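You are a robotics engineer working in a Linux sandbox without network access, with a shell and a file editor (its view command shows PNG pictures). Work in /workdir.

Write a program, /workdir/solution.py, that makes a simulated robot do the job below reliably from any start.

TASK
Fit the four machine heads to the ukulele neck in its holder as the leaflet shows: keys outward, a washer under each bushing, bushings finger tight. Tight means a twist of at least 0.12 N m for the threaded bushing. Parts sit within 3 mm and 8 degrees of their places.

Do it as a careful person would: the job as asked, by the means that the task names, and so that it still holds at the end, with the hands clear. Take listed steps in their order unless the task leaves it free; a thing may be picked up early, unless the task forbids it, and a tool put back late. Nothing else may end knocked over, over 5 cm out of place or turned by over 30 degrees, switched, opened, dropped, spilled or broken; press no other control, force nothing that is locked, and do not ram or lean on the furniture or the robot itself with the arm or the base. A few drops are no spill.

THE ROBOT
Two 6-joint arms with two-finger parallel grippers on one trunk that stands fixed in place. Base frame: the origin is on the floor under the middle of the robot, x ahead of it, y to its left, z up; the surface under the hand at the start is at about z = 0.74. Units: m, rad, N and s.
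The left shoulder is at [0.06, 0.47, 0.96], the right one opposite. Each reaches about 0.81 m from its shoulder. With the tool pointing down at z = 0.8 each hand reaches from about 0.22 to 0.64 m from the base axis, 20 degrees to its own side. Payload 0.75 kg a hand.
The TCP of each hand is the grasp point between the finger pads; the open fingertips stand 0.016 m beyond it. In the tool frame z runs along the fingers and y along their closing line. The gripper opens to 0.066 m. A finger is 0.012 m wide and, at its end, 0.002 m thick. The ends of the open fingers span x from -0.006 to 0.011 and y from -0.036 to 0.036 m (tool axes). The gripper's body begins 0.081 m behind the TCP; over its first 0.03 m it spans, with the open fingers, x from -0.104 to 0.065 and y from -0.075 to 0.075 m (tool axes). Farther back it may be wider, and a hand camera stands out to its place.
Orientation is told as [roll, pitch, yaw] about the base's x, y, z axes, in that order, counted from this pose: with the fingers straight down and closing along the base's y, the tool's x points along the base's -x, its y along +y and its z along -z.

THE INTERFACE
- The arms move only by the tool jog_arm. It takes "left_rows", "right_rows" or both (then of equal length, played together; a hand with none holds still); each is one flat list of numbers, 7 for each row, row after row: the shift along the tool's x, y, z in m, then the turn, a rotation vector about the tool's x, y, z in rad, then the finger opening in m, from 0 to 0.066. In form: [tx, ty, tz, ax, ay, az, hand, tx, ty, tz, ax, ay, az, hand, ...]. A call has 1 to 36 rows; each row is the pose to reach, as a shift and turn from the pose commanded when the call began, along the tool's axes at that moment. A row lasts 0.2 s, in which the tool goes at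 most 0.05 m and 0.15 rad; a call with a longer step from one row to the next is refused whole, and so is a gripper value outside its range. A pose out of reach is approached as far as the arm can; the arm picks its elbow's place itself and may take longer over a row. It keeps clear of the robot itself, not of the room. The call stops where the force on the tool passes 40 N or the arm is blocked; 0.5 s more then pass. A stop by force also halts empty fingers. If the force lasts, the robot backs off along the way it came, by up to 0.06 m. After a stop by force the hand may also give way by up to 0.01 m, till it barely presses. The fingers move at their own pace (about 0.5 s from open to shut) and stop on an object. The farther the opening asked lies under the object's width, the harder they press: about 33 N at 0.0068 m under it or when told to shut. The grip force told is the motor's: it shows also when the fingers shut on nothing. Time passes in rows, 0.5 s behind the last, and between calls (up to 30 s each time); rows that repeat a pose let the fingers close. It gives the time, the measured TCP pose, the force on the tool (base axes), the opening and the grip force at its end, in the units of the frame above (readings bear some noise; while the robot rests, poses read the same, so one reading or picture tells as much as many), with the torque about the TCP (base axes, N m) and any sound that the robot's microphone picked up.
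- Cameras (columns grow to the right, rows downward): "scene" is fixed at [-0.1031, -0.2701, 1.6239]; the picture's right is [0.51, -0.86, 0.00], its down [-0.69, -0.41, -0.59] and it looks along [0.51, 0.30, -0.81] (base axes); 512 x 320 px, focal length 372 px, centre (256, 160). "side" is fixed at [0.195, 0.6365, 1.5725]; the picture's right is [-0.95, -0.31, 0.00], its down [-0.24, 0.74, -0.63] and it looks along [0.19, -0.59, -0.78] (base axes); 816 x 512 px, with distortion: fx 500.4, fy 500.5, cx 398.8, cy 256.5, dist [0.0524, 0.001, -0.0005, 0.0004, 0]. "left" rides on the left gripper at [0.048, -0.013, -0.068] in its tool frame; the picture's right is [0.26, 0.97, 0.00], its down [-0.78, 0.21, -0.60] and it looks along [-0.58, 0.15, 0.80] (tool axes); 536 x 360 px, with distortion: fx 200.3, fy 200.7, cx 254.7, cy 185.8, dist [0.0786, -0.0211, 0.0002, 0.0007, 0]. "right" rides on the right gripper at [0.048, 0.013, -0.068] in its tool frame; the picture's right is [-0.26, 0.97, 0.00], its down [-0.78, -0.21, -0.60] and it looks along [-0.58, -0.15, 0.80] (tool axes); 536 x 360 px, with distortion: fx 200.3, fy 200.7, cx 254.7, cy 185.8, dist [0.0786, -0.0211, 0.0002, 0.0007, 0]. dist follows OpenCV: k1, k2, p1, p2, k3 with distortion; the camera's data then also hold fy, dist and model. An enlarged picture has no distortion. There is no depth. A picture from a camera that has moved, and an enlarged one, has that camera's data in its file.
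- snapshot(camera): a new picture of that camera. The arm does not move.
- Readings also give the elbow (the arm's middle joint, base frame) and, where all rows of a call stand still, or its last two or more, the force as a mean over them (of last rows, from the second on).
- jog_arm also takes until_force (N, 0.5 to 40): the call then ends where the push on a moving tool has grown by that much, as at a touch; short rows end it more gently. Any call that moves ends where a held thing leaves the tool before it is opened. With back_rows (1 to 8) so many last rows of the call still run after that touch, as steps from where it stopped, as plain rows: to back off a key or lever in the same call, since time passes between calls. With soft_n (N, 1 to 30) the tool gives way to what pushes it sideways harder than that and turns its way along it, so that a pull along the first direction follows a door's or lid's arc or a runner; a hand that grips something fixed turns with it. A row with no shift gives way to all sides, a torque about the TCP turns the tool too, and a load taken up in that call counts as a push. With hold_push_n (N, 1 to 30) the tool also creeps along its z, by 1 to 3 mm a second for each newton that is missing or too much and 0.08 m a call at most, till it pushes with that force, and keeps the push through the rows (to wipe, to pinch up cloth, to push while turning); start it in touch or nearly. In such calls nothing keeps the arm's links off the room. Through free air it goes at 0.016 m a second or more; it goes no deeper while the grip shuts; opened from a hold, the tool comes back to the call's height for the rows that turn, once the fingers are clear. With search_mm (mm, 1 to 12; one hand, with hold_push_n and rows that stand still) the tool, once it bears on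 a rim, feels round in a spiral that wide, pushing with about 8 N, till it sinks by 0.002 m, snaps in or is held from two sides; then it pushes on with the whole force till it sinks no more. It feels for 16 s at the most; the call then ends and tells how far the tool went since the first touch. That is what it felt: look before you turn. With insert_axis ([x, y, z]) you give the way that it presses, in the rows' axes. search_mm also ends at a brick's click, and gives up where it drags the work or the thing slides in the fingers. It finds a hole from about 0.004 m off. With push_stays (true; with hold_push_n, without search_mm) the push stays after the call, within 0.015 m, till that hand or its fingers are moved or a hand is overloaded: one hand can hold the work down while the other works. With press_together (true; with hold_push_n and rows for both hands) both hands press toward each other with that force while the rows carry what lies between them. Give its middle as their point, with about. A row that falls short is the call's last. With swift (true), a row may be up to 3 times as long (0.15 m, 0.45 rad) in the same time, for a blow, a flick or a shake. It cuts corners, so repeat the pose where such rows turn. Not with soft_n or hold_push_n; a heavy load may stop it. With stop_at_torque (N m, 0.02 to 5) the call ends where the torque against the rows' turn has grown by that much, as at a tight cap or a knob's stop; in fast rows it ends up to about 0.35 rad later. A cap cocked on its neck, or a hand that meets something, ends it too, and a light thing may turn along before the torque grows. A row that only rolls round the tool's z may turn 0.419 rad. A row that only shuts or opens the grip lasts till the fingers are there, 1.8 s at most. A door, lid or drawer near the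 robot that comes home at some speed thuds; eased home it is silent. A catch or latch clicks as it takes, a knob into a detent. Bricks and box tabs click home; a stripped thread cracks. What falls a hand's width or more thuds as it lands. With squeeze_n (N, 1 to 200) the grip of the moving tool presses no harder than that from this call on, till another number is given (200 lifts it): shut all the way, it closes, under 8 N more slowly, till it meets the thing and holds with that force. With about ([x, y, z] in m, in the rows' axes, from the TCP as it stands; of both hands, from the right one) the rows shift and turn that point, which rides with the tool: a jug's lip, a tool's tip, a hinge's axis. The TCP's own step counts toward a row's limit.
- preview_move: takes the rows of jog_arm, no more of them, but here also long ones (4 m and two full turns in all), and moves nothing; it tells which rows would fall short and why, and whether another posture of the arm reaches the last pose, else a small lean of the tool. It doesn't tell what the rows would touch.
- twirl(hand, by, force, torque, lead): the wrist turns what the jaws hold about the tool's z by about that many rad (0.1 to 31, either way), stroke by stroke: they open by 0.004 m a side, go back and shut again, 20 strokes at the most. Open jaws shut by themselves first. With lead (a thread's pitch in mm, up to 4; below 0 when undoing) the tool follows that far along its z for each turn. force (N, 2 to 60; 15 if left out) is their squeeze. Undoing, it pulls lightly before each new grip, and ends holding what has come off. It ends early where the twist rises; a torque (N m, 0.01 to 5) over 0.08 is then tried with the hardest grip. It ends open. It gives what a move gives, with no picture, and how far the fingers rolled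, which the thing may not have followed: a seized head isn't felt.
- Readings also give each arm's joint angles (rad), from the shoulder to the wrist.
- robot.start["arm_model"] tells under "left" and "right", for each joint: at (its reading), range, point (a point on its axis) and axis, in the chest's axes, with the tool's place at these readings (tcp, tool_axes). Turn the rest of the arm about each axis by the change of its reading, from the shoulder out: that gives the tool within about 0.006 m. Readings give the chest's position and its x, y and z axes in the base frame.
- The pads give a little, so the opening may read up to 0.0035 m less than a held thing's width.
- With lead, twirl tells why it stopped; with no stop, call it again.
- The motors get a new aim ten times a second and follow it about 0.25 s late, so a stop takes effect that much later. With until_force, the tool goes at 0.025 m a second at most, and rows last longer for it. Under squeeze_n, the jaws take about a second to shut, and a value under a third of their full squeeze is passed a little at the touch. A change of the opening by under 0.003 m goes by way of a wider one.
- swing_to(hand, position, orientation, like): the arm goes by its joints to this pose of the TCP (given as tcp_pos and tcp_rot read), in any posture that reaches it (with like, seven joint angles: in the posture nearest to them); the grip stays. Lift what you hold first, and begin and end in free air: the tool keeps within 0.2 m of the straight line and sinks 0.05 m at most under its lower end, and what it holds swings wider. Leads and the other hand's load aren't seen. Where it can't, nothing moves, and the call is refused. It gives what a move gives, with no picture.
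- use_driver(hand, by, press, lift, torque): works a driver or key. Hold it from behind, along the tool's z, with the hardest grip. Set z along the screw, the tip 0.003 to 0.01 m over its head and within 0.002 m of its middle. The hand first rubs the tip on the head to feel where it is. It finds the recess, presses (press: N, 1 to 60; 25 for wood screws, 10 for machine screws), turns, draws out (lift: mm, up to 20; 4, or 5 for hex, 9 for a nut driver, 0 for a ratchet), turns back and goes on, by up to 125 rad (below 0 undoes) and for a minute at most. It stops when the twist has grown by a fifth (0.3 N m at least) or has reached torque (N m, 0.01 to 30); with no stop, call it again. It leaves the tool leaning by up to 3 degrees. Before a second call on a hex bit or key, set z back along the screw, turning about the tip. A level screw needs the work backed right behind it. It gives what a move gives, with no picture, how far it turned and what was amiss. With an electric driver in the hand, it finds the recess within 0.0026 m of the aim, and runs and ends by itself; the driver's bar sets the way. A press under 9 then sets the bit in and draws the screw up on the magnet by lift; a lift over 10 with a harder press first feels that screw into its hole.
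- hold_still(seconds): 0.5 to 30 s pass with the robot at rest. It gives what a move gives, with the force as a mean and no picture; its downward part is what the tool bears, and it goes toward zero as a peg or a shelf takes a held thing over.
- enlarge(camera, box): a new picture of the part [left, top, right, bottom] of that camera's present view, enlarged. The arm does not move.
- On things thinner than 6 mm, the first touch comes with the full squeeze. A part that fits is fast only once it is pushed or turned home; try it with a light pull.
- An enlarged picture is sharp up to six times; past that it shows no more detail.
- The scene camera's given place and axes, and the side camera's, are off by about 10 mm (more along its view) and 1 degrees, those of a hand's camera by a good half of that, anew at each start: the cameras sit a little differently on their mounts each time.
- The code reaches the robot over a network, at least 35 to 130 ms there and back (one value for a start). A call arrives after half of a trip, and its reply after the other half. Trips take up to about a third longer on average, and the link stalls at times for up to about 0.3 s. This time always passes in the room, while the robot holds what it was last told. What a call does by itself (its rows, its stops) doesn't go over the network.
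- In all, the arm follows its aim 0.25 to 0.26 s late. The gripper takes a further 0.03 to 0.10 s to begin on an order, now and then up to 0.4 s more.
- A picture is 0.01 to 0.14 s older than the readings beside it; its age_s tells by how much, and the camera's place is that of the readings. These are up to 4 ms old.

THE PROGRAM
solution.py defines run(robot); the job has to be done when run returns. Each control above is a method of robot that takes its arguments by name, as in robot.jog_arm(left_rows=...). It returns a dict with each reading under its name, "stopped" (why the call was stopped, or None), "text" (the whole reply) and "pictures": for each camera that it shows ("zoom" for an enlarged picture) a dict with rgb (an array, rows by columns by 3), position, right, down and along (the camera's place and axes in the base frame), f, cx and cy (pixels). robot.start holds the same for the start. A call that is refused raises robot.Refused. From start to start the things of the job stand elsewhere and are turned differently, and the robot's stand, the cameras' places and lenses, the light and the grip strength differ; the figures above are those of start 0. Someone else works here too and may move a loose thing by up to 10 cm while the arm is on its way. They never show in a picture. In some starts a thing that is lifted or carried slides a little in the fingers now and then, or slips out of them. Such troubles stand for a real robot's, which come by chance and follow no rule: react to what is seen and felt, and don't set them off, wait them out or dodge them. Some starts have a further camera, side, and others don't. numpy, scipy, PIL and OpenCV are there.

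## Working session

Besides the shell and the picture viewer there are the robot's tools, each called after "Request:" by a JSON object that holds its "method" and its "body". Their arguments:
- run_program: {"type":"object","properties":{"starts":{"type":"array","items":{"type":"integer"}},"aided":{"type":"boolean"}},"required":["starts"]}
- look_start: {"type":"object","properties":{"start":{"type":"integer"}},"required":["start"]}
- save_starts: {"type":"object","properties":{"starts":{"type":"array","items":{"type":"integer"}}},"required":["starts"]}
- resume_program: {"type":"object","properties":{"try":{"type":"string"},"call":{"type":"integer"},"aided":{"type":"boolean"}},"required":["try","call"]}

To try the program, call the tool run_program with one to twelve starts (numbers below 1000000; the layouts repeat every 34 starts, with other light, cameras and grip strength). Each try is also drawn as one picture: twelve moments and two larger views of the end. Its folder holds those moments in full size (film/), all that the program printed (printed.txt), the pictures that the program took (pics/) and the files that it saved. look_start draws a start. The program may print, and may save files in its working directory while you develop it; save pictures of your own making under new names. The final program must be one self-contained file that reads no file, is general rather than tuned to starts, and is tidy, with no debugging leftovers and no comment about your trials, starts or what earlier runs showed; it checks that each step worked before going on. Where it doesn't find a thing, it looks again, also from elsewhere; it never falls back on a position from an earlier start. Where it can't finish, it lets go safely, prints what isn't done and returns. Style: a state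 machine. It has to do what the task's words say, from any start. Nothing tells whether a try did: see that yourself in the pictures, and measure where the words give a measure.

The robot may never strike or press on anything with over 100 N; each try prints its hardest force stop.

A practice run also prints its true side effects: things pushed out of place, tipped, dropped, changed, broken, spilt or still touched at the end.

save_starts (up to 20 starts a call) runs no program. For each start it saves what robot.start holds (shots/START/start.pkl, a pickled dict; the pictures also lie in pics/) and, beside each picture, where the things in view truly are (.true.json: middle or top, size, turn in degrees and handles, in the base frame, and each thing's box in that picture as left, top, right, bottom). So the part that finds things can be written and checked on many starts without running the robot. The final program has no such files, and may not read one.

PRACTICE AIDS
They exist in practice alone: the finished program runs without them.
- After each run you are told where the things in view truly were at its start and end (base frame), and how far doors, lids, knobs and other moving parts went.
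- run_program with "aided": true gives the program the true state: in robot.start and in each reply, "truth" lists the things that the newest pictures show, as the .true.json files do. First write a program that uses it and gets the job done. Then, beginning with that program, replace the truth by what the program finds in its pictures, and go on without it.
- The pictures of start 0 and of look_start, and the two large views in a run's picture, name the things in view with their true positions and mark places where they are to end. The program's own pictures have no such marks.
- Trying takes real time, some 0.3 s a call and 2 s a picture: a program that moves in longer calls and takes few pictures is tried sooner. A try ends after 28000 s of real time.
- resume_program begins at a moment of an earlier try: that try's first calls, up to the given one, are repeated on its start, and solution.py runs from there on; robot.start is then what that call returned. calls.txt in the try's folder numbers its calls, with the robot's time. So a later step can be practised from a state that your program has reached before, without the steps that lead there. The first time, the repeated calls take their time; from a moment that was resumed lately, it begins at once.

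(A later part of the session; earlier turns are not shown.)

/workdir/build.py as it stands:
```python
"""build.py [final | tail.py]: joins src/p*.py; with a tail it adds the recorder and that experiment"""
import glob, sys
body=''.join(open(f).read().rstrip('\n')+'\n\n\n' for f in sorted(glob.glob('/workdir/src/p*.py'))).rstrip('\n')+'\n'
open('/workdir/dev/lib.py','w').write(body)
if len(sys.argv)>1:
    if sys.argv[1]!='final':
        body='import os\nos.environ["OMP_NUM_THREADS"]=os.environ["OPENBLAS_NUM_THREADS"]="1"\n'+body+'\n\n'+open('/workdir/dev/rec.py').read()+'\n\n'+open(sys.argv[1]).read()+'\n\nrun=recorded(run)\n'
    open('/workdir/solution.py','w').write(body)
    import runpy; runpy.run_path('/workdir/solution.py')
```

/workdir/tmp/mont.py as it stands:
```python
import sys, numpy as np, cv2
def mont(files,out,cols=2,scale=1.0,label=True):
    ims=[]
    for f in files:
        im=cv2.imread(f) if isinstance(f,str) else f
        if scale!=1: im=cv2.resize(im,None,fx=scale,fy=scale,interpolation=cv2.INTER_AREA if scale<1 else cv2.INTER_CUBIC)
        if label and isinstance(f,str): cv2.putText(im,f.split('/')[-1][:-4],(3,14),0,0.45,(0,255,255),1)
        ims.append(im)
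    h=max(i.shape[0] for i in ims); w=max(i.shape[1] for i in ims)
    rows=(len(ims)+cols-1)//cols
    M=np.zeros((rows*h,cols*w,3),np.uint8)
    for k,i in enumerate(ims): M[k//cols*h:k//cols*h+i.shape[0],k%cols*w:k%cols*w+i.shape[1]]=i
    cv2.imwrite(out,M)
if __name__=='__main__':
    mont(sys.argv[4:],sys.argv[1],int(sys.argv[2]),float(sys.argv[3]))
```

```bash
cd /workdir && cat src/p4_arm.py src/p5_bench.py
```

```text
# ---------------------------------------------------------------------------------------------
# Arms
# ---------------------------------------------------------------------------------------------

JOINTS = [0, 1, 3, 4, 5, 6]
DOWN = np.diag([-1.0, 1.0, -1.0])
WIDE = 0.066
REACH = 0.594
# How far a joint's command leads the joint while that moves up, and while it moves down.
LEAD_UP = np.array([1.5, 9.0, 9.0, 3.0, 4.5, 3.0]) * 1e-3
LEAD_DOWN = -np.array([1.5, 21.0, 9.0, 3.0, 5.5, 3.0]) * 1e-3


def attitude(yaw, tilt=0.0):
    """The tool's axes with the closing line level and the fingers tilted away from the camera."""
    return turn(Z * yaw) @ turn(-Y * tilt) @ DOWN


class Chain:
    """The kinematics of one arm, from the robot's arm model."""

    def __init__(self, model, chest):
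        self.zero = np.array(model["at"])[JOINTS]
        self.points = carry(chest, np.array(model["point"])[JOINTS])
        self.axes = unit(np.array(model["axis"])[JOINTS]) @ chest[:3, :3].T
        u, _, v = np.linalg.svd(np.array(model["tool_axes"]).T)
        self.tool = chest @ pose(model["tcp"], u @ v)
        self.skew = np.array([np.cross(np.eye(3), axis) for axis in self.axes])
        self.shoulder = self.points[1]
        self.hand = norm(self.tool[:3, 3] - self.points[4])

    def forward(self, q):
        """The tool's pose, and its Jacobian in base axes."""
        angle = (q - self.zero)[:, None, None]
        links = np.tile(np.eye(4), (6, 1, 1))
        links[:, :3, :3] += np.sin(angle) * self.skew + (1 - np.cos(angle)) * self.skew @ self.skew
        links[:, :3, 3] = self.points - np.einsum("nij,nj->ni", links[:, :3, :3], self.points)
        for i in range(1, 6):
            links[i] = links[i - 1] @ links[i]
        M = links[5] @ self.tool
        axes = np.einsum("nij,nj->ni", links[:, :3, :3], self.axes)
        points = np.einsum("nij,nj->ni", links[:, :3, :3], self.points) + links[:, :3, 3]
        return M, np.hstack([np.cross(axes, M[:3, 3] - points), axes]).T

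    def error(self, q, goal):
        M, J = self.forward(q)
        return np.r_[goal[:3, 3] - M[:3, 3], turn_vector(goal[:3, :3] @ M[:3, :3].T)], J

    def solve(self, goal, q):
        for _ in range(20):
            error, J = self.error(q, goal)
            step = np.linalg.solve(J.T @ J + 1e-6 * np.eye(6), J.T @ error)
            q = q + step * min(1.0, 0.3 / (abs(step).max() + 1e-9))
            q[2] = max(q[2], 0.3)
            if abs(step).max() < 1e-4:
                break
        return q


class Arm:
    """One arm, driven in true poses: it makes up for its calibration and its joints' friction.

    The calibration holds six joint offsets, four sags under gravity and the camera's mount.
    """

    SPREAD = np.r_[np.array([1, 1, 1, 3, 3, 3]) * DEG, [1 * DEG] * 4, [6 * MM] * 3, [0.6 * DEG] * 3]

    def __init__(self, robot, side):
        start = robot.start
        self.robot, self.side = robot, side
        self.sign = 1 if side == "left" else -1
        chest = pose(start["chest position"], np.array(start["chest axes"]).T)
        self.chain = Chain(start["arm_model"][side], chest)
        self.calibration = np.zeros(16)
        self.read(start)
        self.command, self.opening = self.q.copy(), min(self.gap, WIDE)
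        self.lens = start["pictures"][side]
        self.mount = inverse(self.chain.forward(self.q)[0]) @ camera_pose(self.lens)

    def read(self, reply):
        roll, pitch, yaw = reply[self.side + "_tcp_rot"]
        R = turn(Z * yaw) @ turn(Y * pitch) @ turn(X * roll) @ DOWN
        self.q = np.array(reply[self.side + "_joint angles"])[JOINTS]
        self.gap = reply[self.side + "_finger_gap"]
        self.refine(pose(reply[self.side + "_tcp_pos"], R))

    def refine(self, tool):
        """Sharpens the joint readings by a reading of the tool's pose."""
        error, J = self.chain.error(self.q, tool)
        weighted = J.T * np.array([100, 100, 100, 1, 1, 1])
        self.q = self.q + np.linalg.solve(weighted @ J + 0.2 * np.eye(6), weighted @ error)

    def bend(self, q, calibration):
        """What the links' true angles have beyond the readings q."""
        levers = self.chain.forward(q)[1][2, 1:5]
        return calibration[:6] + np.r_[0, calibration[6:10] * levers, 0]

    def tool_at(self, q, calibration):
        return self.chain.forward(q + self.bend(q, calibration))[0]

    def camera_at(self, q, calibration):
        return self.tool_at(q, calibration) @ self.mount @ nudge(calibration[10:])

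    @property
    def tool(self):
        return self.tool_at(self.q, self.calibration)

    @property
    def eye(self):
        """The camera's pose in the tool frame."""
        return self.mount @ nudge(self.calibration[10:])

    def joints_for(self, goal, near):
        bend = self.bend(near, self.calibration)
        links = self.chain.solve(goal, near + bend)
        return links - self.bend(links - bend, self.calibration)

    def wrist(self, tool):
        """The wrist's middle, from the shoulder."""
        return tool[..., :3, 3] - self.chain.hand * tool[..., :3, 2] - self.chain.shoulder

    def twist(self, tool):
        """The tool's yaw about its own axis, counted from the arm's bearing."""
        upright = swing(tool[:3, 2], -Z) @ tool[:3, :3]
        return wrap(heading(-upright[:, 0]) - heading(self.wrist(tool)))

    def reaches(self, tools, margin=0.0):
        """Which of these tool poses the arm takes well away from its limits."""
        wrist = self.wrist(tools)
        span = norm(wrist)
        out = unit(wrist * [1, 1, 0])
        slope = np.arcsin(wrist[..., 2] / span) - np.arccos(np.minimum(span / 0.606, 1))
        forearm = out * np.cos(slope)[..., None] + Z * np.sin(slope)[..., None]
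        across = np.cross(Z, out)
        under = np.cross(across, forearm)
        fingers = tools[..., :3, 2]
        bent = (fingers * under).sum(-1)
        rolled = np.arctan2((fingers * across).sum(-1), bent)
        pitch_axis = unit(np.cross(forearm, fingers))
        return ((span < REACH - margin) & (span > 0.2) & (bent > 0.25) & (abs(rolled) < 1.1)
                & ((fingers * forearm).sum(-1) > -0.45)
                & ((tools[..., :3, 1] * pitch_axis).sum(-1) > np.cos(2.8 - 20 * margin)))

    def call(self, control, **options):
        reply = getattr(self.robot, control)(**options)
        self.read(reply)
        return reply

    def drive(self, joints, openings=None, touching=False, **options):
        """Runs through a list of joint readings; returns why it was stopped, or None."""
        if openings is None:
            openings = [self.opening] * len(joints)
        lead, before, aims = self.command - self.q, self.q, []
        for q in joints:
            lead = np.where(q - before > 2e-4, LEAD_UP, np.where(q - before < -2e-4, LEAD_DOWN, lead))
            before = np.where(abs(q - before) > 2e-4, q, before)
            aims.append(before + lead)
        stopped = self.send(aims, openings, **options)
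        if not touching:
            self.command = self.q + np.clip(self.command - self.q, LEAD_DOWN - 3e-3, LEAD_UP + 3e-3)
        return stopped

    def send(self, aims, openings, **options):
        """Sends a list of joint commands as they are, but for splitting long steps."""
        steps = [(self.command, self.chain.forward(self.command)[0], self.opening)]
        for aim, opening in zip(aims, openings):
            step = six(inverse(steps[-1][1]) @ self.chain.forward(aim)[0])
            parts = int(max(norm(step[:3]) / 0.047, norm(step[3:]) / 0.14)) + 1
            steps += [(q, self.chain.forward(q)[0], opening) for q in np.linspace(steps[-1][0], aim, parts + 1)[1:]]
        for first in range(1, len(steps), 36):
            origin, batch = inverse(steps[first - 1][1]), steps[first:first + 36]
            rows = [float(value) for _, M, opening in batch for value in (*six(origin @ M), opening)]
            reply = self.call("jog_arm", **{self.side + "_rows": rows}, **options)
            self.command, _, self.opening = batch[-1]
            if reply["stopped"]:
                self.command = self.q.copy()
                return reply["stopped"]
        return None

    def line(self, a, b, pace):
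        """Poses from a to b, with the wrist in reach and the last joint away from its ends."""
        twists = self.twist(a), self.twist(b)
        spin = twists[1] + heading(self.wrist(b)) - twists[0] - heading(self.wrist(a))
        swung = norm(b[:3, 2] - a[:3, 2])
        steps = int(np.ceil(max(norm(b[:3, 3] - a[:3, 3]) / pace, np.hypot(spin, swung) / 0.115, 1)))
        upright = swing(a[:3, 2], -Z) @ a[:3, :3]
        for t in np.arange(1, steps) / steps:
            R = swing(-Z, unit(a[:3, 2] * (1 - t) + b[:3, 2] * t)) @ turn(Z * spin * t) @ upright
            yield self.within_reach(pose(a[:3, 3] * (1 - t) + b[:3, 3] * t, R))
        yield b

    def within_reach(self, tool):
        wrist = self.wrist(tool)
        return shifted(tool, -unit(wrist * [1, 1, 0]) * max(0.0, norm(wrist) - 0.6))

    def path(self, goals, pace):
        joints, here = [self.q], self.tool
        for goal in goals:
            for M in self.line(here, goal, pace):
                joints.append(self.joints_for(M, joints[-1]))
            here = goal
        return joints[1:]

    def move(self, *goals, pace=0.04, opening=None, touching=False, **options):
        joints = self.path(goals, pace)
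        joints.append(joints[-1])
        openings = [self.opening if opening is None else opening] * len(joints)
        return self.drive(joints, openings, touching, **options)

    def settle(self, goal, point=(0, 0, 0), within=0.3 * MM, height=1.0 * MM, tries=6):
        """Corrects the pose until a point of the tool frame is where the goal has it."""
        stiff = np.diag([0.05, 0.5, 0.3, 0.01, 0.01, 0.001]) ** 2
        for _ in range(tries):
            tool = self.tool
            miss = carry(goal, point) - carry(tool, point)
            twist = turn_vector(goal[:3, :3] @ tool[:3, :3].T)
            if norm(miss[:2]) < within and abs(miss[2]) < height and norm(twist) < 0.8 * DEG:
                return True
            J = self.chain.forward(self.q + self.calibration[:6])[1]
            J[:3] += np.cross(J[3:].T, tool[:3, :3] @ point).T
            lift = 1.0 if abs(miss[2]) > 0.7 * height else 0.1
            weighted = J.T * np.array([1, 1, lift, 0.03, 0.03, 0.05]) ** 2
            step = np.linalg.solve(weighted @ J + 0.01 * stiff, weighted @ np.r_[miss, twist])
            self.drive([self.q + step] * 2)
        return False

    def grip(self, opening, **options):
        """Sets the fingers and waits for them."""
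        return self.send([self.command] * 2, [opening] * 2, **options)

    def pixel(self, points):
        """Where points of the base frame lie in the camera's plain picture."""
        P = carry(inverse(self.tool @ self.eye), points)
        ray = P[..., :2] / np.maximum(P[..., 2:], 0.01)
        stretch = 1 + self.lens.get("dist", [0])[0] * np.minimum((ray ** 2).sum(-1, keepdims=True), 1)
        return self.lens["f"] * ray * stretch + [self.lens["cx"], self.lens["cy"]]

    def look(self, points=None):
        """A picture, enlarged round these points if there are any."""
        size = np.array(self.lens["rgb"].shape[1::-1], float)
        low, high = np.zeros(2), size
        if points is not None:
            pixels = np.clip(self.pixel(points), 0, size)
            half = size / 2 * np.clip((np.ptp(pixels, axis=0) / size).max(), 1 / 6, 1)
            middle = np.clip((pixels.min(0) + pixels.max(0)) / 2, half, size - half)
            low, high = middle - half, middle + half
        reply = self.robot.enlarge(camera=self.side, box=[int(round(v)) for v in (*low, *high)])
        picture = reply["pictures"]["zoom"]
        self.refine(camera_pose(picture) @ inverse(self.mount))
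        return View(picture, self.tool @ self.eye, [(hand_solids(self.gap), self.tool)])
# ---------------------------------------------------------------------------------------------
# The room that the hands move in
# ---------------------------------------------------------------------------------------------


def lattice(solid, step):
    """Points all over a four-sided solid."""
    def between(a, b):
        count = int(np.ceil(norm(b - a).max() / step)) + 1
        return np.linspace(a, b, count)
    layers = between(solid.lower, solid.upper)
    return np.vstack([between(between(a, b), between(d, c)).reshape(-1, 3) for a, b, c, d in layers])


@functools.lru_cache(32)
def hand_points(gap):
    """The fingertips, finely, and the rest of the hand up to the wrist, coarsely."""
    body, *fingers = hand_solids(gap)
    camera, wrist = prism(box(30, 75, -35, 35), -100, -55), prism(oblong(45, 45), -240, -111)
    tips = np.vstack([lattice(solid, 5 * MM) for solid in fingers[::2]])
    rest = np.vstack([lattice(solid, 24 * MM) for solid in [body, camera, wrist] + fingers[1::2]])
    return tips, rest[rest[:, 2] < -20 * MM]


class Terrain:
    """A height map of what stands on the table."""

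    LOW, GRAIN, SIZE = np.array([-0.2, -0.8]), 2 * MM, (600, 800)

    def __init__(self, table, things):
        heights = np.full(self.SIZE, table, np.float32)
        blocks = sorted((carry(M, solid.corners) for solids, M in things for solid in solids),
                        key=lambda corners: corners[:, 2].max())
        for corners in blocks:
            squares = np.round((corners[:, :2] - self.LOW)[:, ::-1] / self.GRAIN * 16).astype(np.int32)
            cv2.fillConvexPoly(heights, cv2.convexHull(squares), max(table, float(corners[:, 2].max())), shift=4)
        self.fine, self.coarse = (cv2.dilate(heights, cv2.getStructuringElement(cv2.MORPH_ELLIPSE, (n, n)))
                                  for n in (3, 15))

    def above(self, points, heights):
        squares = np.round((points[..., :2] - self.LOW) / self.GRAIN).astype(int)
        squares = np.clip(squares, 0, np.array(self.SIZE) - 1)
        return points[..., 2] - heights[squares[..., 0], squares[..., 1]]

    def room(self, poses, points, fine=False):
        """For each pose, how far it may sink before one of its points meets something."""
        placed = points @ np.swapaxes(poses[..., :3, :3], -1, -2) + poses[..., None, :3, 3]
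        return self.above(placed, self.fine if fine else self.coarse).min(-1)

    def hand_room(self, tools, gap, fine=False):
        tips, rest = hand_points(round(gap, 3))
        return np.minimum(self.room(tools, tips, fine), self.room(tools, rest) - 6 * MM)


def route(arm, goal, terrain, load=None, margin=12 * MM):
    """Tool poses that lead up, across and down to the goal, no higher than they need be."""
    start, routes = arm.tool, []
    for back in (0.0, 0.08, 0.16):
        line = np.array([start, *arm.line(start, goal, 15 * MM)])
        steps = np.arange(len(line))
        line[:, 0, 3] -= back * np.sin(np.pi * steps / steps[-1])
        for _ in range(3):
            room = terrain.hand_room(line, arm.opening)
            if load is not None:
                room = np.minimum(room, terrain.room(line, load))
            needed = line[:, 2, 3] + np.maximum(margin - room, 0)
            slack = 8 * MM * np.maximum(abs(steps - steps[:, None]) - 2, 0)
            line[:, 2, 3] = np.maximum(line[:, 2, 3], (np.where(room < margin, needed, 0) - slack).max(1))
            line = np.array([arm.within_reach(M) for M in line])
        routes.append((line[:, 2, 3].max() + back / 2, line))
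        if line[:, 2, 3].max() < max(start[2, 3], goal[2, 3]) + 0.08:
            break
    line = min(routes, key=lambda pair: pair[0])[1]
    across = [line[0]]
    for M, after in zip(line[1:-1], line[2:]):
        step = six(inverse(across[-1]) @ after)
        if norm(step[:3]) > 0.04 or norm(step[3:]) > 0.115:
            across.append(M)
    return [line[0], *across, line[-1], line[-1], goal]


def vantage(arm, point, distance, yaw, tilt, off=22 * DEG):
    """The tool pose whose camera has the point at that distance, that far off the fingers' line."""
    R, eye = attitude(yaw, tilt), arm.eye[:3, 3]
    sight = unit([-np.sin(off), -eye[1] / 0.12, np.cos(off)])
    return pose(point - R @ (eye + distance * sight), R)


class Calibration:
    """Finds both arms' calibrations and the holder's pose from their sightings of the holder."""

    def __init__(self, arms, holder):
        self.arms, self.sightings = arms, []
        self.first = np.r_[holder[:3, 3], heading(holder[:, 0])]
        self.values = np.r_[self.first, np.zeros(32)]
        self.spread = np.r_[0.05, 0.05, 4 * MM, 0.3, Arm.SPREAD, Arm.SPREAD]

    @property
    def holder(self):
        return level(self.values[:3], self.values[3])

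    def add(self, arm, view, fit):
        axes = np.kron(np.eye(2), view.camera[:3, :3])
        doubt = np.linalg.inv(axes.T @ fit.information @ axes + np.eye(6))
        doubt += np.diag([0.1 * MM] * 3 + [0.04 * DEG] * 3) ** 2
        self.sightings.append((self.arms.index(arm), arm.q.copy(), inverse(view.camera) @ fit.pose,
                               np.linalg.inv(np.linalg.cholesky(doubt))))
        self.solve()

    def misses(self, values, sighting):
        k, q, seen, whiten = sighting
        camera = self.arms[k].camera_at(q, values[4 + 16 * k:20 + 16 * k])
        expected = inverse(camera) @ level(values[:3], values[3])
        return whiten @ np.r_[expected[:3, 3] - seen[:3, 3], turn_vector(expected[:3, :3] @ seen[:3, :3].T)]

    def solve(self):
        for attempt in range(3):
            H = np.diag(1 / self.spread ** 2)
            g = H @ (self.values - np.r_[self.first, np.zeros(32)])
            for sighting in self.sightings:
                miss, J = self.misses(self.values, sighting), np.zeros((6, 36))
                for i in [0, 1, 2, 3, *range(4 + 16 * sighting[0], 20 + 16 * sighting[0])]:
                    J[:, i] = (self.misses(self.values + 1e-6 * np.eye(36)[i], sighting) - miss) / 1e-6
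                weight = 1 / (1 + miss @ miss / 36) if attempt == 2 else 1.0
                H, g = H + weight * J.T @ J, g + weight * J.T @ miss
            self.values = self.values - np.linalg.solve(H, g)
        for k, arm in enumerate(self.arms):
            arm.calibration = self.values[4 + 16 * k:20 + 16 * k]
```

```bash
cd /workdir && cat dev/exlib.py dev/e2.py dev/rec.py dev/dv.py
```

```text
def sights(arm,point,distances,terrain,tilts=(-15,0,15,30,42),offs=(15,),margin=25*MM):
    bearing=heading(point-arm.chain.shoulder)
    T=np.array([vantage(arm,point,d,bearing+y*DEG,t*DEG,o*DEG) for d in distances for y in range(-140,141,20) for t in tilts for o in offs])
    return T[arm.reaches(T,0.005)&(terrain.hand_room(T,WIDE)>margin)]
def varied(arm,T,count):
    F=np.c_[T[:,:3,3]*8,T[:,:3,2]*3,[arm.twist(M)*0.6 for M in T]]
    ch=[norm(F-F.mean(0)).argmin()]
    while len(ch)<min(count,len(T)): ch.append(norm(F[:,None]-F[ch]).min(1).argmax())
    return T[ch[:1]+sorted(ch[1:],key=lambda i:F[i,-1])]
def travel(arm,goal,terrain,**k):
    return arm.move(*route(arm,goal,terrain,**k))
def park(arm):
    g=pose((0.3,0.45*arm.sign,1.0),attitude(-0.2*arm.sign))
    arm.move(shifted(arm.tool,Z*max(0,0.95-arm.tool[2,3])),g)
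def blk(x0,x1,y0,y1,z1): return prism(box(x0,x1,y0,y1),0,z1)
PLATFORM=([blk(-200,165,-800,800,145)],pose((0,0,0.74)))
def truth(robot,name):
    return [t for t in robot.start['truth'] if t['name']==name]
def truthblocks(robot):
    return [([prism(oblong(t['size'][0]*500,t['size'][1]*500),0,(t['foot_top_z'][1]-.74)*1000)],level((*t['centre'][:2],0.74),t['yaw']*DEG)) for t in robot.start['truth']]
def calibrate(robot,count=7):
    L,R=arms=[Arm(robot,s) for s in('left','right')]
    park(R)
    L.move(vantage(L,np.array([0.47,0.05,0.76]),0.33,-0.2,5*DEG,25*DEG),opening=WIDE); v=L.look()
    m=Plan(v,(0.3,-0.25),(0.7,0.25),0.764,2.5*MM).scan(HOLDER,spun(pose((0,0,.74)),np.arange(-130,-50,4)*DEG),0.1)
    H=m[0][1]; log('holder',[round(x[0],2) for x in m[:3]],H[:3,3]*1000)
    cal=Calibration(arms,H)
    walls=[blk(H[0,3]*1000+60+k*10,1000,-800,800,60+k*27) for k in range(9)]
    ter=Terrain(0.79,[PLATFORM,(walls,pose((0,0,0.74)))])
    for arm in arms:
        T=varied(arm,sights(arm,cal.holder[:3,3]+Z*NEST*MM,(0.17,0.22,0.28),ter,offs=(14,24)),count)
        for k,g in enumerate(T):
            travel(arm,g,ter); H=cal.holder
            v=arm.look(carry(H,HOLDER.solids[1].corners*(1.7 if k<2 else 1.05)))
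            m=Plan(v,H[:2,3]-0.05,H[:2,3]+0.05,H[2,3]+NEST*MM,2.5*MM).scan(HOLDER,[M for dz in ((-.012,0,.012) if k<2 else (0,)) for M in spun(pose((0,0,H[2,3]+dz)),heading(H[:,0])+np.arange(-12,13,3)*DEG)],0.1)
            f=Fit([v],HOLDER,m[0][1],[0.02]*3+[0.1]*3,[8,6,6,5,5,4,4,3,3,2,1.5,1,0.7,0.7])
            e=six(inverse(H)@f.pose)
            if f.quality>0.5: cal.add(arm,v,f)
            log(arm.side,k,'score %.2f q %.2f len %.2f'%(m[0][0],f.quality,f.length),e[:3]*1000,e[3:]/DEG,'miss',norm(g[:3,3]-arm.tool[:3,3]).round(4))
        park(arm)
    log('chi',[round(float(norm(cal.misses(cal.values,s))),1) for s in cal.sightings]); log(cal.values[:3]*1000,cal.values[3]/DEG)
    for a in arms: log(a.calibration[:10]/DEG,a.calibration[10:13]*1000,a.calibration[13:]/DEG)
    return L,R,cal,walls
def shot(arm,tag,pts=None):
    v=arm.look(pts); keep('views',dict(tag=tag,side=arm.side,pic=dict(rgb=cv2.imencode('.png',v.rgb)[1],f=v.f,cx=v.centre[0]+.5,cy=v.centre[1]+.5),camera=v.camera,tool=arm.tool,gap=arm.gap,q=arm.q,n=_rec.n)); return v
def cube(p,r): return np.array(p)+np.array(list(itertools.product((-1,1),repeat=3)))*r

def state(arm,cal,H):
    keep('state',dict(n=_rec.n,H=H,cal=[a.calibration for a in cal.arms],command=[a.command for a in cal.arms],opening=[a.opening for a in cal.arms],mount=[a.mount for a in cal.arms]))
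def fmt(M): return '%s mm %s deg'%(np.round(M[:3,3]*1000,2),np.round(turn_vector(M[:3,:3])/DEG,2))
def snap(name,v,*pairs):
    im=v.rgb[...,::-1].copy()
    for (shape,M),col in zip(pairs,((0,255,0),(0,0,255),(255,200,0),(255,0,255))):
        P=carry(M,shape.points[shape.seen(carry(inverse(M),v.camera[:3,3]))]); P=P[v.shows(P)]
        for u in v.pixels(P): cv2.circle(im,(int(u[0]*16),int(u[1]*16)),10,col,-1,cv2.LINE_AA,4)
    cv2.imwrite('v%03d_%s.jpg'%(_rec.n,name),im)
def grasp(point,yaw,tilt,pad):
    R=attitude(yaw,tilt); return pose(np.array(point)*MM-R@np.array(pad)*MM,R)
def ok(arm,T,gap,ter,up=0.04,fine=True):
    U=T.copy(); U[:,2,3]+=up
    return arm.reaches(T)&arm.reaches(U)&(ter.hand_room(T,gap,fine)>0.5*MM)
def headpose(t): 
    y=(t['yaw']+90)*DEG; return level((t['centre'][0]-0.017*np.cos(y),t['centre'][1]-0.017*np.sin(y),0.74),y)
exec(open('/workdir/dev/exlib.py').read())
def run(robot):
    L,R,cal,walls=calibrate(robot,6); H=cal.holder; z0=H[2,3]; state(L,cal,H)
    fixed=[PLATFORM,(walls[3:],pose((0.03,0,0.74))),(HOLDER.solids+TAIL.solids,H)]
    TB=list(zip(robot.start['truth'],truthblocks(robot))); placed=[]; free=[0,1,2,3]
    targets=[H@level((*p*MM,PLATE*MM),np.sign(p[1])*np.pi/2) for p in POSTS]
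    spec=[(a,t) for a in range(0,360,10) for t in (0,10,20,30,38)]; Gs=np.array([grasp((0,0,35),a*DEG,t*DEG,(3.5,0,8)) for a,t in spec])
    for t in truth(robot,'machine head'):
        ter=Terrain(z0,fixed+placed+[b for u,b in TB if u is not t]); P=headpose(t); P[2,3]=z0; best=None
        for arm in (L,R):
            a=ok(arm,P@Gs,0.03,ter)
            for k in free:
                for i in np.flatnonzero(a&ok(arm,targets[k]@Gs,0.02,ter)):
                    c=spec[i][1]+abs(arm.twist(targets[k]@Gs[i]))*5
                    if best is None or c<best[0]: best=(c,arm,k,i)
        if best is None: log('no plan',t); continue
        _,arm,k,i=best; G=Gs[i]; log('plan',arm.side,k,spec[i]); full=Terrain(z0,fixed+placed+[b for u,b in TB])
        arm.grip(0.045); travel(arm,shifted(P@G,Z*0.045),full)
        v=arm.look(carry(P,HEAD.corners*1.4))
        m=Plan(v,P[:2,3]-0.02,P[:2,3]+0.02,z0+0.016,1*MM).scan(HEAD,spun(pose((0,0,z0)),heading(P[:,0])+np.arange(-9,10,3)*DEG),0.1)
        f=Fit([v],HEAD,m[0][1],[2*MM,2*MM,0.7*MM,.004,.004,.1],[1.5,1.2,1,.7,.5,.5]); P=f.pose; log('head',round(m[0][0],2),round(f.quality,2),fmt(P)); snap('head',v,(HEAD,P))
        arm.move(shifted(P@G,Z*0.02),opening=0.025); arm.move(P@G,pace=0.01); log('arrive',fmt(inverse(P@G)@arm.tool))
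        n=_rec.n; log('settle',arm.settle(P@G,(0.0035,0,0.008),0.4*MM),_rec.n-n,fmt(inverse(P@G)@arm.tool))
        arm.grip(0.0); log('gap',arm.gap,fmt(inverse(P@G)@arm.tool)); held=inverse(arm.tool)@P
        arm.move(shifted(arm.tool,Z*0.02),pace=0.01); v=arm.look(carry(arm.tool@held,HEAD.corners*1.2))
        sp=[1.5*MM,.5*MM,1*MM,1*DEG,3*DEG,3*DEG]
        f=Fit([v],HEAD,arm.tool@held,sp,[2,1.5,1,.7,.5,.5],arm.tool[:3,:3]); log('inhand',round(f.quality,2),fmt(inverse(arm.tool@held)@f.pose),f.doubt*1000); snap('inhand',v,(HEAD,f.pose)); held=inverse(arm.tool)@f.pose
        TB=[(u,b) for u,b in TB if u is not t]
        travel(arm,shifted(targets[k],Z*0.016)@inverse(held),ter,load=carry(held,HEAD.points[::6])); Hl=H
        for up in (0.016,0.008,0.0072):
            T=Hl@inverse(H)@targets[k]
            if up<0.016: n=_rec.n; log('settle',arm.settle(shifted(T,Z*up)@inverse(held),held[:3,3],0.2*MM,0.7*MM),_rec.n-n,fmt(inverse(T)@arm.tool@held))
            v=arm.look(np.vstack([carry(Hl,HOLDER.solids[0].corners),carry(arm.tool@held,HEAD.corners)]))
            f=Fit([v],HEAD,arm.tool@held,np.array(sp)/2,[1,.7,.5,.5],arm.tool[:3,:3]); log('inhand',round(f.quality,2),fmt(inverse(arm.tool@held)@f.pose)); held=inverse(arm.tool)@f.pose
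            v.blockers+=placed+[(HEAD.solids,f.pose)]
            g=Fit([v],HOLDER,Hl,[1.5*MM]*3+[0.4*DEG]*3,[3,2,1.5,1,.7,.5,.5]); log('holder',round(g.quality,2),round(g.length,2),fmt(inverse(Hl)@g.pose)); Hl=g.pose
            v.blockers=v.blockers[:1]; snap('over',v,(HEAD,f.pose),(HOLDER,Hl))
        T=Hl@inverse(H)@targets[k]; log('final',fmt(inverse(T)@arm.tool@held))
        for up in (0.004,0.001,-0.002):
            arm.move(shifted(T,Z*up)@inverse(held),pace=0.0015,touching=True); log('down',up,fmt(inverse(T)@arm.tool@held),_rec.last[arm.side+'_force'])
        v=arm.look(carry(T,HEAD.corners*1.2)); snap('down',v,(HEAD,arm.tool@held))
        if (inverse(T)@arm.tool@held)[2,3]>0.003:
            r=arm.call('jog_arm',**{arm.side+'_rows':[0,0,0,0,0,0,0]*2},hold_push_n=8,search_mm=3,insert_axis=[float(x) for x in -arm.tool[2,:3]]); arm.command=arm.q.copy(); log(r['text'][:400]); log('search',fmt(inverse(T)@arm.tool@held))
        arm.drive([arm.q]*2); arm.grip(0.022); arm.move(shifted(arm.tool,Z*0.045),pace=0.01)
        v=arm.look(carry(T,HEAD.corners*1.3)); f=Fit([v],HEAD,T,[1*MM]*2+[3*MM]+[2*DEG]*3,[3,2,1.5,1,.7,.5]); log('placed',round(f.quality,2),fmt(inverse(T)@f.pose)); snap('placed',v,(HEAD,f.pose))
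        placed.append((HEAD.solids,T)); free.remove(k); park(arm)
import pickle, time, traceback, sys
np.set_printoptions(suppress=True,linewidth=200,precision=2)
cv2.setNumThreads(1)
_log=None; _rec=None
def log(*a):
    print(f'[{_rec.n if _rec else 0}]',*a,file=_log or sys.stdout,flush=True)
def keep(name,data):
    with open(name+'.pkl','ab') as f: pickle.dump(data,f)
def loadall(name):
    out=[]
    with open(name,'rb') as f:
        while 1:
            try: out.append(pickle.load(f))
            except EOFError: return out
def _pack(r):
    r=dict(r); r['pictures']={k:{**p,'rgb':cv2.imencode('.png',np.ascontiguousarray(p['rgb']),[16,1])[1]} for k,p in r.get('pictures',{}).items()}; return r
def unpack(r):
    r=dict(r); r['pictures']={k:{**p,'rgb':cv2.imdecode(p['rgb'],1)} for k,p in r.get('pictures',{}).items()}; return r
class Recorder:
    def __init__(s,robot):
        s.robot=robot; s.start=robot.start; s.Refused=robot.Refused; s.n=0; s.last=robot.start; keep('rec',('start',{},_pack(robot.start)))
    def __getattr__(s,name):
        def call(**kw):
            try: r=getattr(s.robot,name)(**kw)
            except s.Refused as e:
                log('REFUSED',name,e); keep('rec',(name,kw,None)); raise
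            s.n+=1; keep('rec',(name,kw,_pack(r))); s.last=r
            if r.get('stopped'): log('stopped:',r['stopped'])
            return r
        return call
class Replay:
    class Refused(Exception): pass
    class End(BaseException): pass
    def __init__(s,path,end=10**9):
        global _rec
        s.L=loadall(path+'/rec.pkl'); s.start=unpack(s.L[0][2]); s.n=0; s.k=0; s.end=end; _rec=s
    def __getattr__(s,name):
        def call(**kw):
            s.k+=1
            if s.k>=len(s.L) or s.n>=s.end: raise s.End()
            n,k,r=s.L[s.k]
            if n!=name: print('diverged',n,name); raise s.End()
            if r is None: raise s.Refused()
            s.n+=1; s.last=r; return unpack(r)
        return call
def recorded(f):
    def go(robot):
        global _log,_rec
        _log=open('log.txt','w'); _rec=Recorder(robot); t=time.time()
        try: f(_rec)
        except Exception as e: print('EXC',repr(e)); traceback.print_exc(file=_log)
        log('end; real',round(time.time()-t),'cpu',round(time.process_time()))
    return go
import os
os.environ["OMP_NUM_THREADS"]=os.environ["OPENBLAS_NUM_THREADS"]="1"
import sys; sys.path[:0]=['/workdir/dev','/workdir/tmp']
os.system('python3 /workdir/build.py')
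exec(compile(open('/workdir/dev/lib.py').read(),'/workdir/dev/lib.py','exec'))
exec(open('/workdir/dev/rec.py').read())
from mont import mont
def draw(v,shape,M,im=None,col=(0,255,0),k=1,r=12):
    im=cv2.resize(v.rgb[...,::-1].copy(),None,fx=k,fy=k,interpolation=cv2.INTER_CUBIC) if im is None else im
    if shape is None: return im
    P=carry(M,shape.points[shape.seen(carry(inverse(M),v.camera[:3,3]))]); P=P[v.shows(P)]
    for u in v.pixels(P): cv2.circle(im,(int((u[0]+.5)*k*16-8),int((u[1]+.5)*k*16-8)),r,col,-1,cv2.LINE_AA,4)
    return im
def masked(v):
    g=np.dstack(np.meshgrid(np.arange(0,v.size[0],3),np.arange(0,v.size[1],3))).reshape(-1,2)
    h=v.hidden(carry(v.camera,np.c_[(g-v.centre)/v.f,np.ones(len(g))]*0.3)); im=v.rgb[...,::-1].copy(); im[g[h,1],g[h,0]]=(0,0,255); return im
def loadviews(run):
    out={}
    for d in loadall(run+'/views.pkl'):
        v=View({**d['pic'],'rgb':cv2.imdecode(d['pic']['rgb'],1)},d['camera'],[(hand_solids(d['gap']),d['tool'])]); v.d=d; out.setdefault(d['tag'],[]).append(v)
    return out
def bgr(v): return v.rgb[...,::-1].copy()
def ba(make,p,groups,reaches,fixed=(),slack=(0.7*MM,0.15*DEG),level_sd=0.3*DEG):
    """groups: [(views, pose)]; every view gets its own small correction"""
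    names=list(p); x=np.array([p[k] for k in names],float); free=[i for i,k in enumerate(names) if k not in fixed]; n=len(free)
    def E(x):
        so,li,_=make(**dict(zip(names,x))); return np.vstack([s.edges() for s in so]+list(li))
    Ms=[M for _,M in groups]; own=[[np.zeros(6) for v in vs] for vs,_ in groups]
    mv=lambda M,s:pose(M[:3,3]+s[:3],turn(s[3:])@M[:3,:3]); P=np.diag(1/np.repeat(slack,3)**2)
    for reach in np.array(reaches)*MM:
        sh=Shape(*make(**dict(zip(names,x)))); pts=lambda e:e[sh.index,:3]+(e[sh.index,3:6]-e[sh.index,:3])*sh.share[:,None]
        dS=np.array([(pts(E(x+np.eye(len(x))[i]*1e-2))-sh.points)/1e-2 for i in free])
        N=n+6*len(Ms); H=np.diag(np.r_[np.full(n,(MM/reach)**2*0.5),np.tile([1e5]*3+[1/level_sd**2]*2+[100],len(Ms))]); g=np.zeros(N); back=[]; good=tot=0
        for gi,(vs,_) in enumerate(groups):
            for vi,v in enumerate(vs):
                M=mv(Ms[gi],own[gi][vi]); J,off,found,ln=v.edges(sh,M,reach)
                if not len(J): continue
                idx=sh.seen(carry(inverse(M),v.camera[:3,3])); idx=idx[v.shows(carry(M,sh.points[idx]))]
                K=np.zeros((len(J),N)); K[:,:n]=np.einsum('pnk,nk->np',dS[:,idx],J[:,:3]@M[:3,:3]); K[:,n+6*gi:n+6*gi+6]=J
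                w=found*ln/(1+(off/(0.5*reach))**2)**2/(2*MM*(0.3*reach)**2); good+=(found*ln*(abs(off)<reach/2)).sum(); tot+=ln.sum()
                A=np.linalg.inv(J.T*w@J+P); B=J.T*w@K; b=J.T@(w*off)-P@own[gi][vi]
                H+=K.T*w@K-B.T@A@B; g+=K.T@(w*off)-B.T@A@b; back.append((gi,vi,A,B,b))
        d=np.linalg.solve(H,g); x[free]+=d[:n]; Ms=[mv(M,d[n+6*i:n+6*i+6]) for i,M in enumerate(Ms)]
        for gi,vi,A,B,b in back: own[gi][vi]+=A@(b-B@d)
    p=dict(zip(names,np.round(x,2).tolist())); print('good %.2f'%(good/tot),p)
    for M,o in zip(Ms,own): print(' at',M[:3,3]*1000,'z axis',M[:3,2]*57.3,'rms',np.sqrt(np.mean(np.square(o),0))*([1000]*3+[57.3]*3))
    return p,Shape(*make(**p)),[[mv(M,s) for s in o] for M,o in zip(Ms,own)],Ms
def ortho(v,M,x0,x1,y0,y1,z,k):
    g=np.dstack(np.meshgrid(np.arange(x0,x1,1/k),np.arange(y0,y1,1/k))); P=carry(M,np.dstack([g,np.full(g.shape[:2],z)])*MM)
    im=sample(bgr(v),v.pixels(P)); im[~v.shows(P.reshape(-1,3),0).reshape(g.shape[:2])]=0
    for x in range(-500,500,10):
        if x0<x<x1: im[:8+8*(x%50==0),int((x-x0)*k)]=(0,255,0); x%50 or cv2.putText(im,str(x),(int((x-x0)*k)+2,26),0,.4,(0,255,0))
        if y0<x<y1: im[int((x-y0)*k),:8+8*(x%50==0)]=(0,255,0); x%50 or cv2.putText(im,str(x),(18,int((x-y0)*k)),0,.4,(0,255,0))
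    return im
def seek(vs,shape,rests,p,z,spread=[2*MM]*2+[1*MM,.01,.01,.2],r=0.02,grain=0.7):
    c=[]
    for v in vs: c+=Plan(v,np.array(p[:2])-r,np.array(p[:2])+r,z,grain*MM).scan(shape,rests,0.05)[:1]
    print(' scores',np.round([x[0] for x in c],2))
    f=max((Fit(vs,shape,x[1],spread,[2,1.5,1,.7]) for x in c),key=lambda f:f.quality); print(' q',round(f.quality,2)); return f.pose
```

View /workdir/start0/pics/000_side.png

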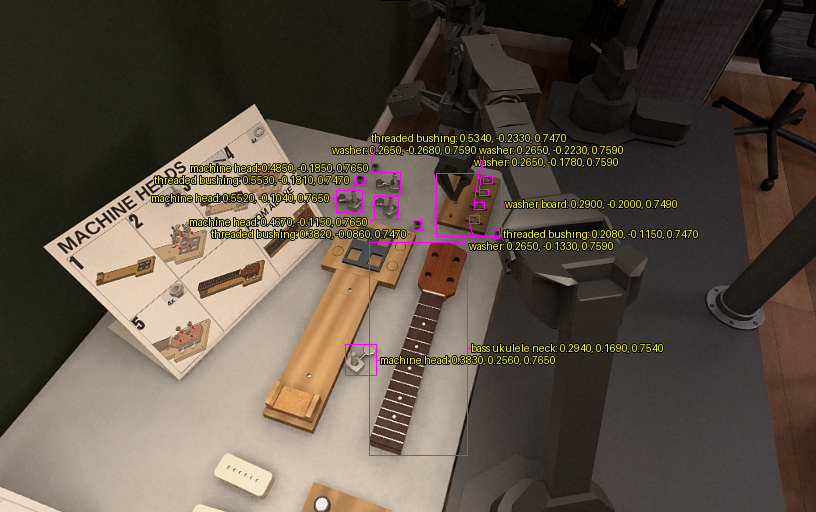

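```bash
cd /workdir && ls runs runs/011_start0 | head -80 && cat runs/011_start0/log.txt | cut -c1-200 | tail -75 && python3 -c "
import json;d=json.load(open('shots/0/pics/000_side.true.json'))
for t in (d if isinstance(d,list) else d.get('things',d)): print(t)
" | cut -c1-260
```

```text
runs:
002_start0
004_start0
005_start0
005_start1
006_start0
006_start14
006_start3
006_start6
007_start0
008_start3
008_start4
009_start15
009_start3
010_start0
011_start0
012_start1
013_start1

runs/011_start0:
calls.txt
film
film.png
log.txt
pics
printed.txt
rec.pkl
solution.py
state.pkl
v032_head.jpg
v038_inhand.jpg
v040_over.jpg
v047_over.jpg
v054_over.jpg
v058_down.jpg
v062_placed.jpg
v066_head.jpg
v077_inhand.jpg
v079_over.jpg
v086_over.jpg
v093_over.jpg
v097_down.jpg
v102_placed.jpg
v106_head.jpg
v117_inhand.jpg
v119_over.jpg
v126_over.jpg
v133_over.jpg
v137_down.jpg
v141_placed.jpg
[29] [453.88  20.49 742.15] -90.09248626621014
[29] [ 0.43 -0.21  0.21 -1.04  0.   -0.83 -0.02  0.56  0.17 -0.1 ] [-2.4   0.27  8.51] [ 0.26 -0.42 -0.25]
[29] [-0.43  0.65 -0.31  0.71  1.78  1.42  1.    0.23  0.95  1.13] [ 4.87 -0.22  7.7 ] [-0.43  0.18  0.15]
[29] no plan {'name': 'machine head', 'centre': [0.552, -0.104, 0.765], 'size': [0.03, 0.058, 0.05], 'yaw': -102.0, 'tilt': 0, 'foot_top_z': [0.74, 0.79]}
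[29] plan left 3 (120, 0)
[32] head 0.69 0.39 [387.03 272.81 741.5 ] mm [  -0.03   -0.06 -110.3 ] deg
[34] arrive [1.99 2.61 2.89] mm [-0.38  0.29 -0.17] deg
[35] settle True 1 [-0.04  0.31 -0.21] mm [0.1  0.05 0.32] deg
[36] gap 0.0086 [-0.29  0.07 -0.71] mm [0.17 0.03 0.33] deg
[38] inhand 0.65 [ 0.03  0.96 -0.73] mm [-0.47 -1.49 -1.82] deg [0.08 0.06 0.21 3.94 5.09 2.09]
[40] inhand 0.65 [ 0.36 -0.03  0.96] mm [0.34 0.83 0.44] deg
[40] holder 0.76 0.77 [ 0.13 -0.15  0.67] mm [-0.29  0.02 -0.  ] deg
[46] settle False 6 [ 0.53 -1.96  5.41] mm [-0.21  0.09  0.07] deg
[47] inhand 0.64 [ 0.06 -0.11  0.13] mm [-0.06 -0.01 -0.04] deg
[47] holder 0.79 0.79 [ 0.    0.08 -0.02] mm [ 0.01 -0.   -0.01] deg
[53] settle False 6 [ 0.07 -0.3   6.35] mm [-0.1  -0.06  0.18] deg
[54] inhand 0.66 [-0.09  0.04  0.32] mm [ 0.22  0.5  -0.11] deg
[54] holder 0.8 0.84 [-0.1  -0.07 -0.33] mm [-0.01  0.    0.02] deg
[54] final [-0.12  0.03  6.75] mm [0.11 0.45 0.05] deg
[55] down 0.004 [ 0.71 -0.65  1.13] mm [-0.48 -0.13 -0.05] deg [-11.0, 12.8, 0.7]
[56] down 0.001 [ 0.44 -0.74 -0.1 ] mm [-0.11  0.07  0.03] deg [12.5, -14.1, 0.5]
[57] down -0.002 [-0.64  0.32 -0.29] mm [-0.14  0.07 -0.06] deg [-14.7, 16.3, 8.6]
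[62] placed 0.44 [-0.16  0.22 -0.9 ] mm [ 0.36  0.33 -0.57] deg
[63] plan right 1 (260, 10)
[66] head 0.72 0.64 [ 466.64 -186.7   741.35] mm [-0.07 -0.11  5.41] deg
[68] arrive [-1.26 -0.29  5.06] mm [ 0.42 -0.42 -0.01] deg
[74] settle False 6 [-0.16  0.55 -0.04] mm [ 0.42 -0.39 -0.02] deg
[75] gap 0.0086 [-0.54  0.21  0.87] mm [ 0.2  -0.29 -0.01] deg
[77] inhand 0.65 [ 0.1  -1.96 -0.11] mm [-1.4   0.35  1.29] deg [0.05 0.09 0.18 6.16 3.96 2.58]
[79] inhand 0.63 [-0.03  0.07  0.25] mm [0.69 0.08 0.11] deg
[79] holder 0.82 0.69 [-0.13 -0.18 -0.03] mm [-0.15  0.15  0.11] deg
[85] settle False 6 [1.14 2.08 6.27] mm [ 0.6  -0.43 -0.04] deg
[86] inhand 0.67 [-0.1  0.1  0. ] mm [0.72 0.17 0.13] deg
[86] holder 0.79 0.52 [-0.03  0.12  0.14] mm [ 0.01 -0.04 -0.02] deg
[92] settle False 6 [-0.2  -1.05  7.13] mm [-0.19  0.01 -0.14] deg
[93] inhand 0.62 [ 0.01  0.03 -0.03] mm [ 0.19 -0.04  0.04] deg
[93] holder 0.76 0.57 [ 0.19  0.09 -0.22] mm [ 0.03  0.01 -0.04] deg
[93] final [-1.39  0.38  6.81] mm [ 0.09 -0.05 -0.08] deg
[94] down 0.004 [-0.23 -1.08  6.78] mm [-0.36  0.32 -0.02] deg [-1.9, -3.5, -1.4]
[95] down 0.001 [-1.59 -2.95  6.51] mm [-0.68  0.26 -0.11] deg [-6.7, -9.0, 7.7]
[96] down -0.002 [-2.72 -3.72  6.54] mm [-1.04  0.91 -0.14] deg [4.3, 5.6, 15.2]
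[98] time: 164.8
left_tcp_pos: [0.295, 0.4487, 0.9992]
left_tcp_rot: [-0.035, -0.016, -0.176]
left_force: [0.2, 0.3, -0.3]
left_mean force: [1.24, -0.27, -0.24]
left_torque: [0.01, 0.02, 0.01]
left_finger_gap: 0.0218
left_grasp_force: 0.1
left_joint angles: [0.059, -0.394, 0.0, 2.169, 0.038, 1.356, -0.126]
left_elbow: [-0.0001, 0.474, 1.26]
right_tcp_pos: [0.4354, 0.0019, 0.8071]
right_tcp_rot: [-0.029
[98] search [-3.15 -3.65  5.26] mm [-0.38  0.71 -1.13] deg
[102] placed 0.35 [-1.14 -0.1   0.91] mm [-0.83  1.09  4.56] deg
[103] plan right 0 (20, 20)
[106] head 0.8 0.69 [ 449.98 -106.9   741.62] mm [ -0.02   0.16 -28.01] deg
[108] arrive [0.93 0.79 1.13] mm [-0.03 -0.15 -0.01] deg
[114] settle False 6 [ 0.35  0.71 -0.47] mm [-0.04 -0.15 -0.11] deg
[115] gap 0.0086 [ 0.09  0.04 -0.49] mm [ 0.11  0.04 -0.1 ] deg
[117] inhand 0.62 [1.74 0.5  0.38] mm [ 0.58 -1.33 -0.52] deg [0.15 0.09 0.29 4.67 6.02 8.41]
[119] inhand 0.52 [-0.24 -0.08  0.33] mm [-0.43 -0.61  0.07] deg
[119] holder 0.83 0.61 [0.08 0.56 0.27] mm [-0.01  0.15  0.13] deg
[125] settle False 6 [-0.99 -0.41  5.44] mm [-0.18  0.11 -0.26] deg
[126] inhand 0.58 [0.13 0.05 0.62] mm [ 0.22 -1.11  0.45] deg
[126] holder 0.85 0.59 [ 0.33 -0.31  0.34] mm [-0.09 -0.05 -0.06] deg
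[132] settle False 6 [-1.37  0.03  6.23] mm [0.18 0.16 0.04] deg
[133] inhand 0.6 [-0.33 -0.03  0.28] mm [ 0.05 -0.07 -0.93] deg
[133] holder 0.83 0.57 [-0.09  0.07 -0.25] mm [-0.    0.02  0.07] deg
[133] final [-1.44 -0.59  6.17] mm [ 0.19  0.07 -0.98] deg
[134] down 0.004 [-0.83  0.    3.88] mm [ 0.1   0.24 -0.17] deg [-10.9, -11.8, 2.2]
[135] down 0.001 [-0.27  0.68  1.66] mm [ 0.12 -0.06 -0.04] deg [3.0, 4.0, 7.4]
[136] down -0.002 [-0.1   1.19  1.56] mm [ 0.26 -0.13 -0.01] deg [3.0, 4.4, 10.2]
[141] placed 0.7 [-0.64  0.34  1.24] mm [-0.07 -0.05 -0.11] deg
[142] end; real 243 cpu 6
{'name': 'machine head', 'centre': [0.552, -0.104, 0.765], 'size': [0.03, 0.058, 0.05], 'yaw': -102.0, 'tilt': 0, 'foot_top_z': [0.74, 0.79], 'box': [336, 190, 362, 212]}
{'name': 'machine head', 'centre': [0.383, 0.256, 0.765], 'size': [0.03, 0.058, 0.05], 'yaw': 158.0, 'tilt': 0, 'foot_top_z': [0.74, 0.79], 'box': [345, 344, 376, 375]}
{'name': 'machine head', 'centre': [0.485, -0.185, 0.765], 'size': [0.03, 0.058, 0.05], 'yaw': -84.0, 'tilt': 0, 'foot_top_z': [0.74, 0.79], 'box': [375, 172, 400, 193]}
{'name': 'machine head', 'centre': [0.467, -0.115, 0.765], 'size': [0.03, 0.058, 0.05], 'yaw': -118.0, 'tilt': 0, 'foot_top_z': [0.74, 0.79], 'box': [374, 196, 398, 219]}
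{'name': 'bass ukulele neck', 'centre': [0.294, 0.169, 0.754], 'size': [0.446, 0.082, 0.028], 'yaw': -89.0, 'tilt': 0, 'foot_top_z': [0.74, 0.768], 'box': [369, 242, 467, 455]}
{'name': 'washer', 'centre': [0.265, -0.133, 0.759], 'size': [0.021, 0.021, 0.002], 'yaw': -90.0, 'tilt': 0, 'foot_top_z': [0.758, 0.76], 'box': [469, 215, 479, 223]}
{'name': 'washer', 'centre': [0.265, -0.178, 0.759], 'size': [0.021, 0.021, 0.002], 'yaw': -90.0, 'tilt': 0, 'foot_top_z': [0.758, 0.76], 'box': [474, 202, 484, 209]}
{'name': 'washer', 'centre': [0.265, -0.223, 0.759], 'size': [0.021, 0.021, 0.002], 'yaw': -90.0, 'tilt': 0, 'foot_top_z': [0.758, 0.76], 'box': [479, 189, 488, 195]}
{'name': 'washer', 'centre': [0.265, -0.268, 0.759], 'size': [0.021, 0.021, 0.002], 'yaw': -90.0, 'tilt': 0, 'foot_top_z': [0.758, 0.76], 'box': [483, 176, 492, 183]}
{'name': 'threaded bushing', 'centre': [0.534, -0.233, 0.747], 'size': [0.017, 0.02, 0.014], 'yaw': 40.0, 'tilt': 0, 'foot_top_z': [0.74, 0.753], 'box': [371, 163, 379, 172]}
{'name': 'threaded bushing', 'centre': [0.553, -0.181, 0.747], 'size': [0.017, 0.02, 0.014], 'yaw': 40.0, 'tilt': 0, 'foot_top_z': [0.74, 0.753], 'box': [356, 175, 364, 184]}
{'name': 'threaded bushing', 'centre': [0.208, -0.115, 0.747], 'size': [0.017, 0.02, 0.014], 'yaw': -159.0, 'tilt': 0, 'foot_top_z': [0.74, 0.753], 'box': [493, 230, 499, 238]}
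{'name': 'threaded bushing', 'centre': [0.382, -0.086, 0.747], 'size': [0.017, 0.02, 0.014], 'yaw': -115.0, 'tilt': 0, 'foot_top_z': [0.74, 0.753], 'box': [413, 220, 422, 230]}
{'name': 'washer board', 'centre': [0.29, -0.2, 0.749], 'size': [0.18, 0.11, 0.018], 'yaw': -90.0, 'tilt': 0, 'foot_top_z': [0.74, 0.758], 'box': [436, 173, 501, 236]}
```

```bash
cd /workdir && cat > tmp/lay.py <<'E'
import json,glob,numpy as np,cv2
def things(s):
    out={}
    for f in glob.glob(f'/workdir/shots/{s}/pics/*.true.json'):
        d=json.load(open(f))
        for t in (d if isinstance(d,list) else d.get('things',d)): out[(t['name'],tuple(t['centre']))]=t
    return list(out.values())
if __name__=='__main__':
    ims=[]
    for s in range(20):
        im=np.full((400,300,3),255,np.uint8); P=lambda x,y:(int((0.5-y)*400),int((0.8-x)*400))
        im=np.full((270,380,3),255,np.uint8)
        for t in things(s):
            c=np.array(t['centre'][:2]); y=np.radians(t['yaw']); R=np.array([[np.cos(y),-np.sin(y)],[np.sin(y),np.cos(y)]])
            q=[P(*(c+R@(np.array(t['size'][:2])*k/2))) for k in ((1,1),(1,-1),(-1,-1),(-1,1))]
            col={'machine head':(255,0,0),'threaded bushing':(0,0,255)}.get(t['name'],(0,120,0))
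            cv2.polylines(im,[np.array(q)],True,col,1)
            if t['tilt']>5: cv2.putText(im,str(t['tilt']),P(*c),0,.4,(0,0,0))
        for y in (0.47,-0.47): cv2.circle(im,P(0.06,y),int(0.58*400),(200,200,200),1)
        cv2.putText(im,str(s),(5,15),0,.5,(0,0,0)); cv2.rectangle(im,(0,0),(379,269),(0,0,0)); ims.append(im)
    cv2.imwrite('/workdir/tmp/lay.png',np.vstack([np.hstack(ims[i:i+4]) for i in range(0,20,4)]))
E
python3 tmp/lay.py; cat runs/011_start0/printed.txt | head -20; ls runs/009_start3 | head -30
```

```text
cal.pkl
calls.txt
film
film.png
log.txt
other.pkl
pics
printed.txt
rec.pkl
solution.py
views.pkl
```

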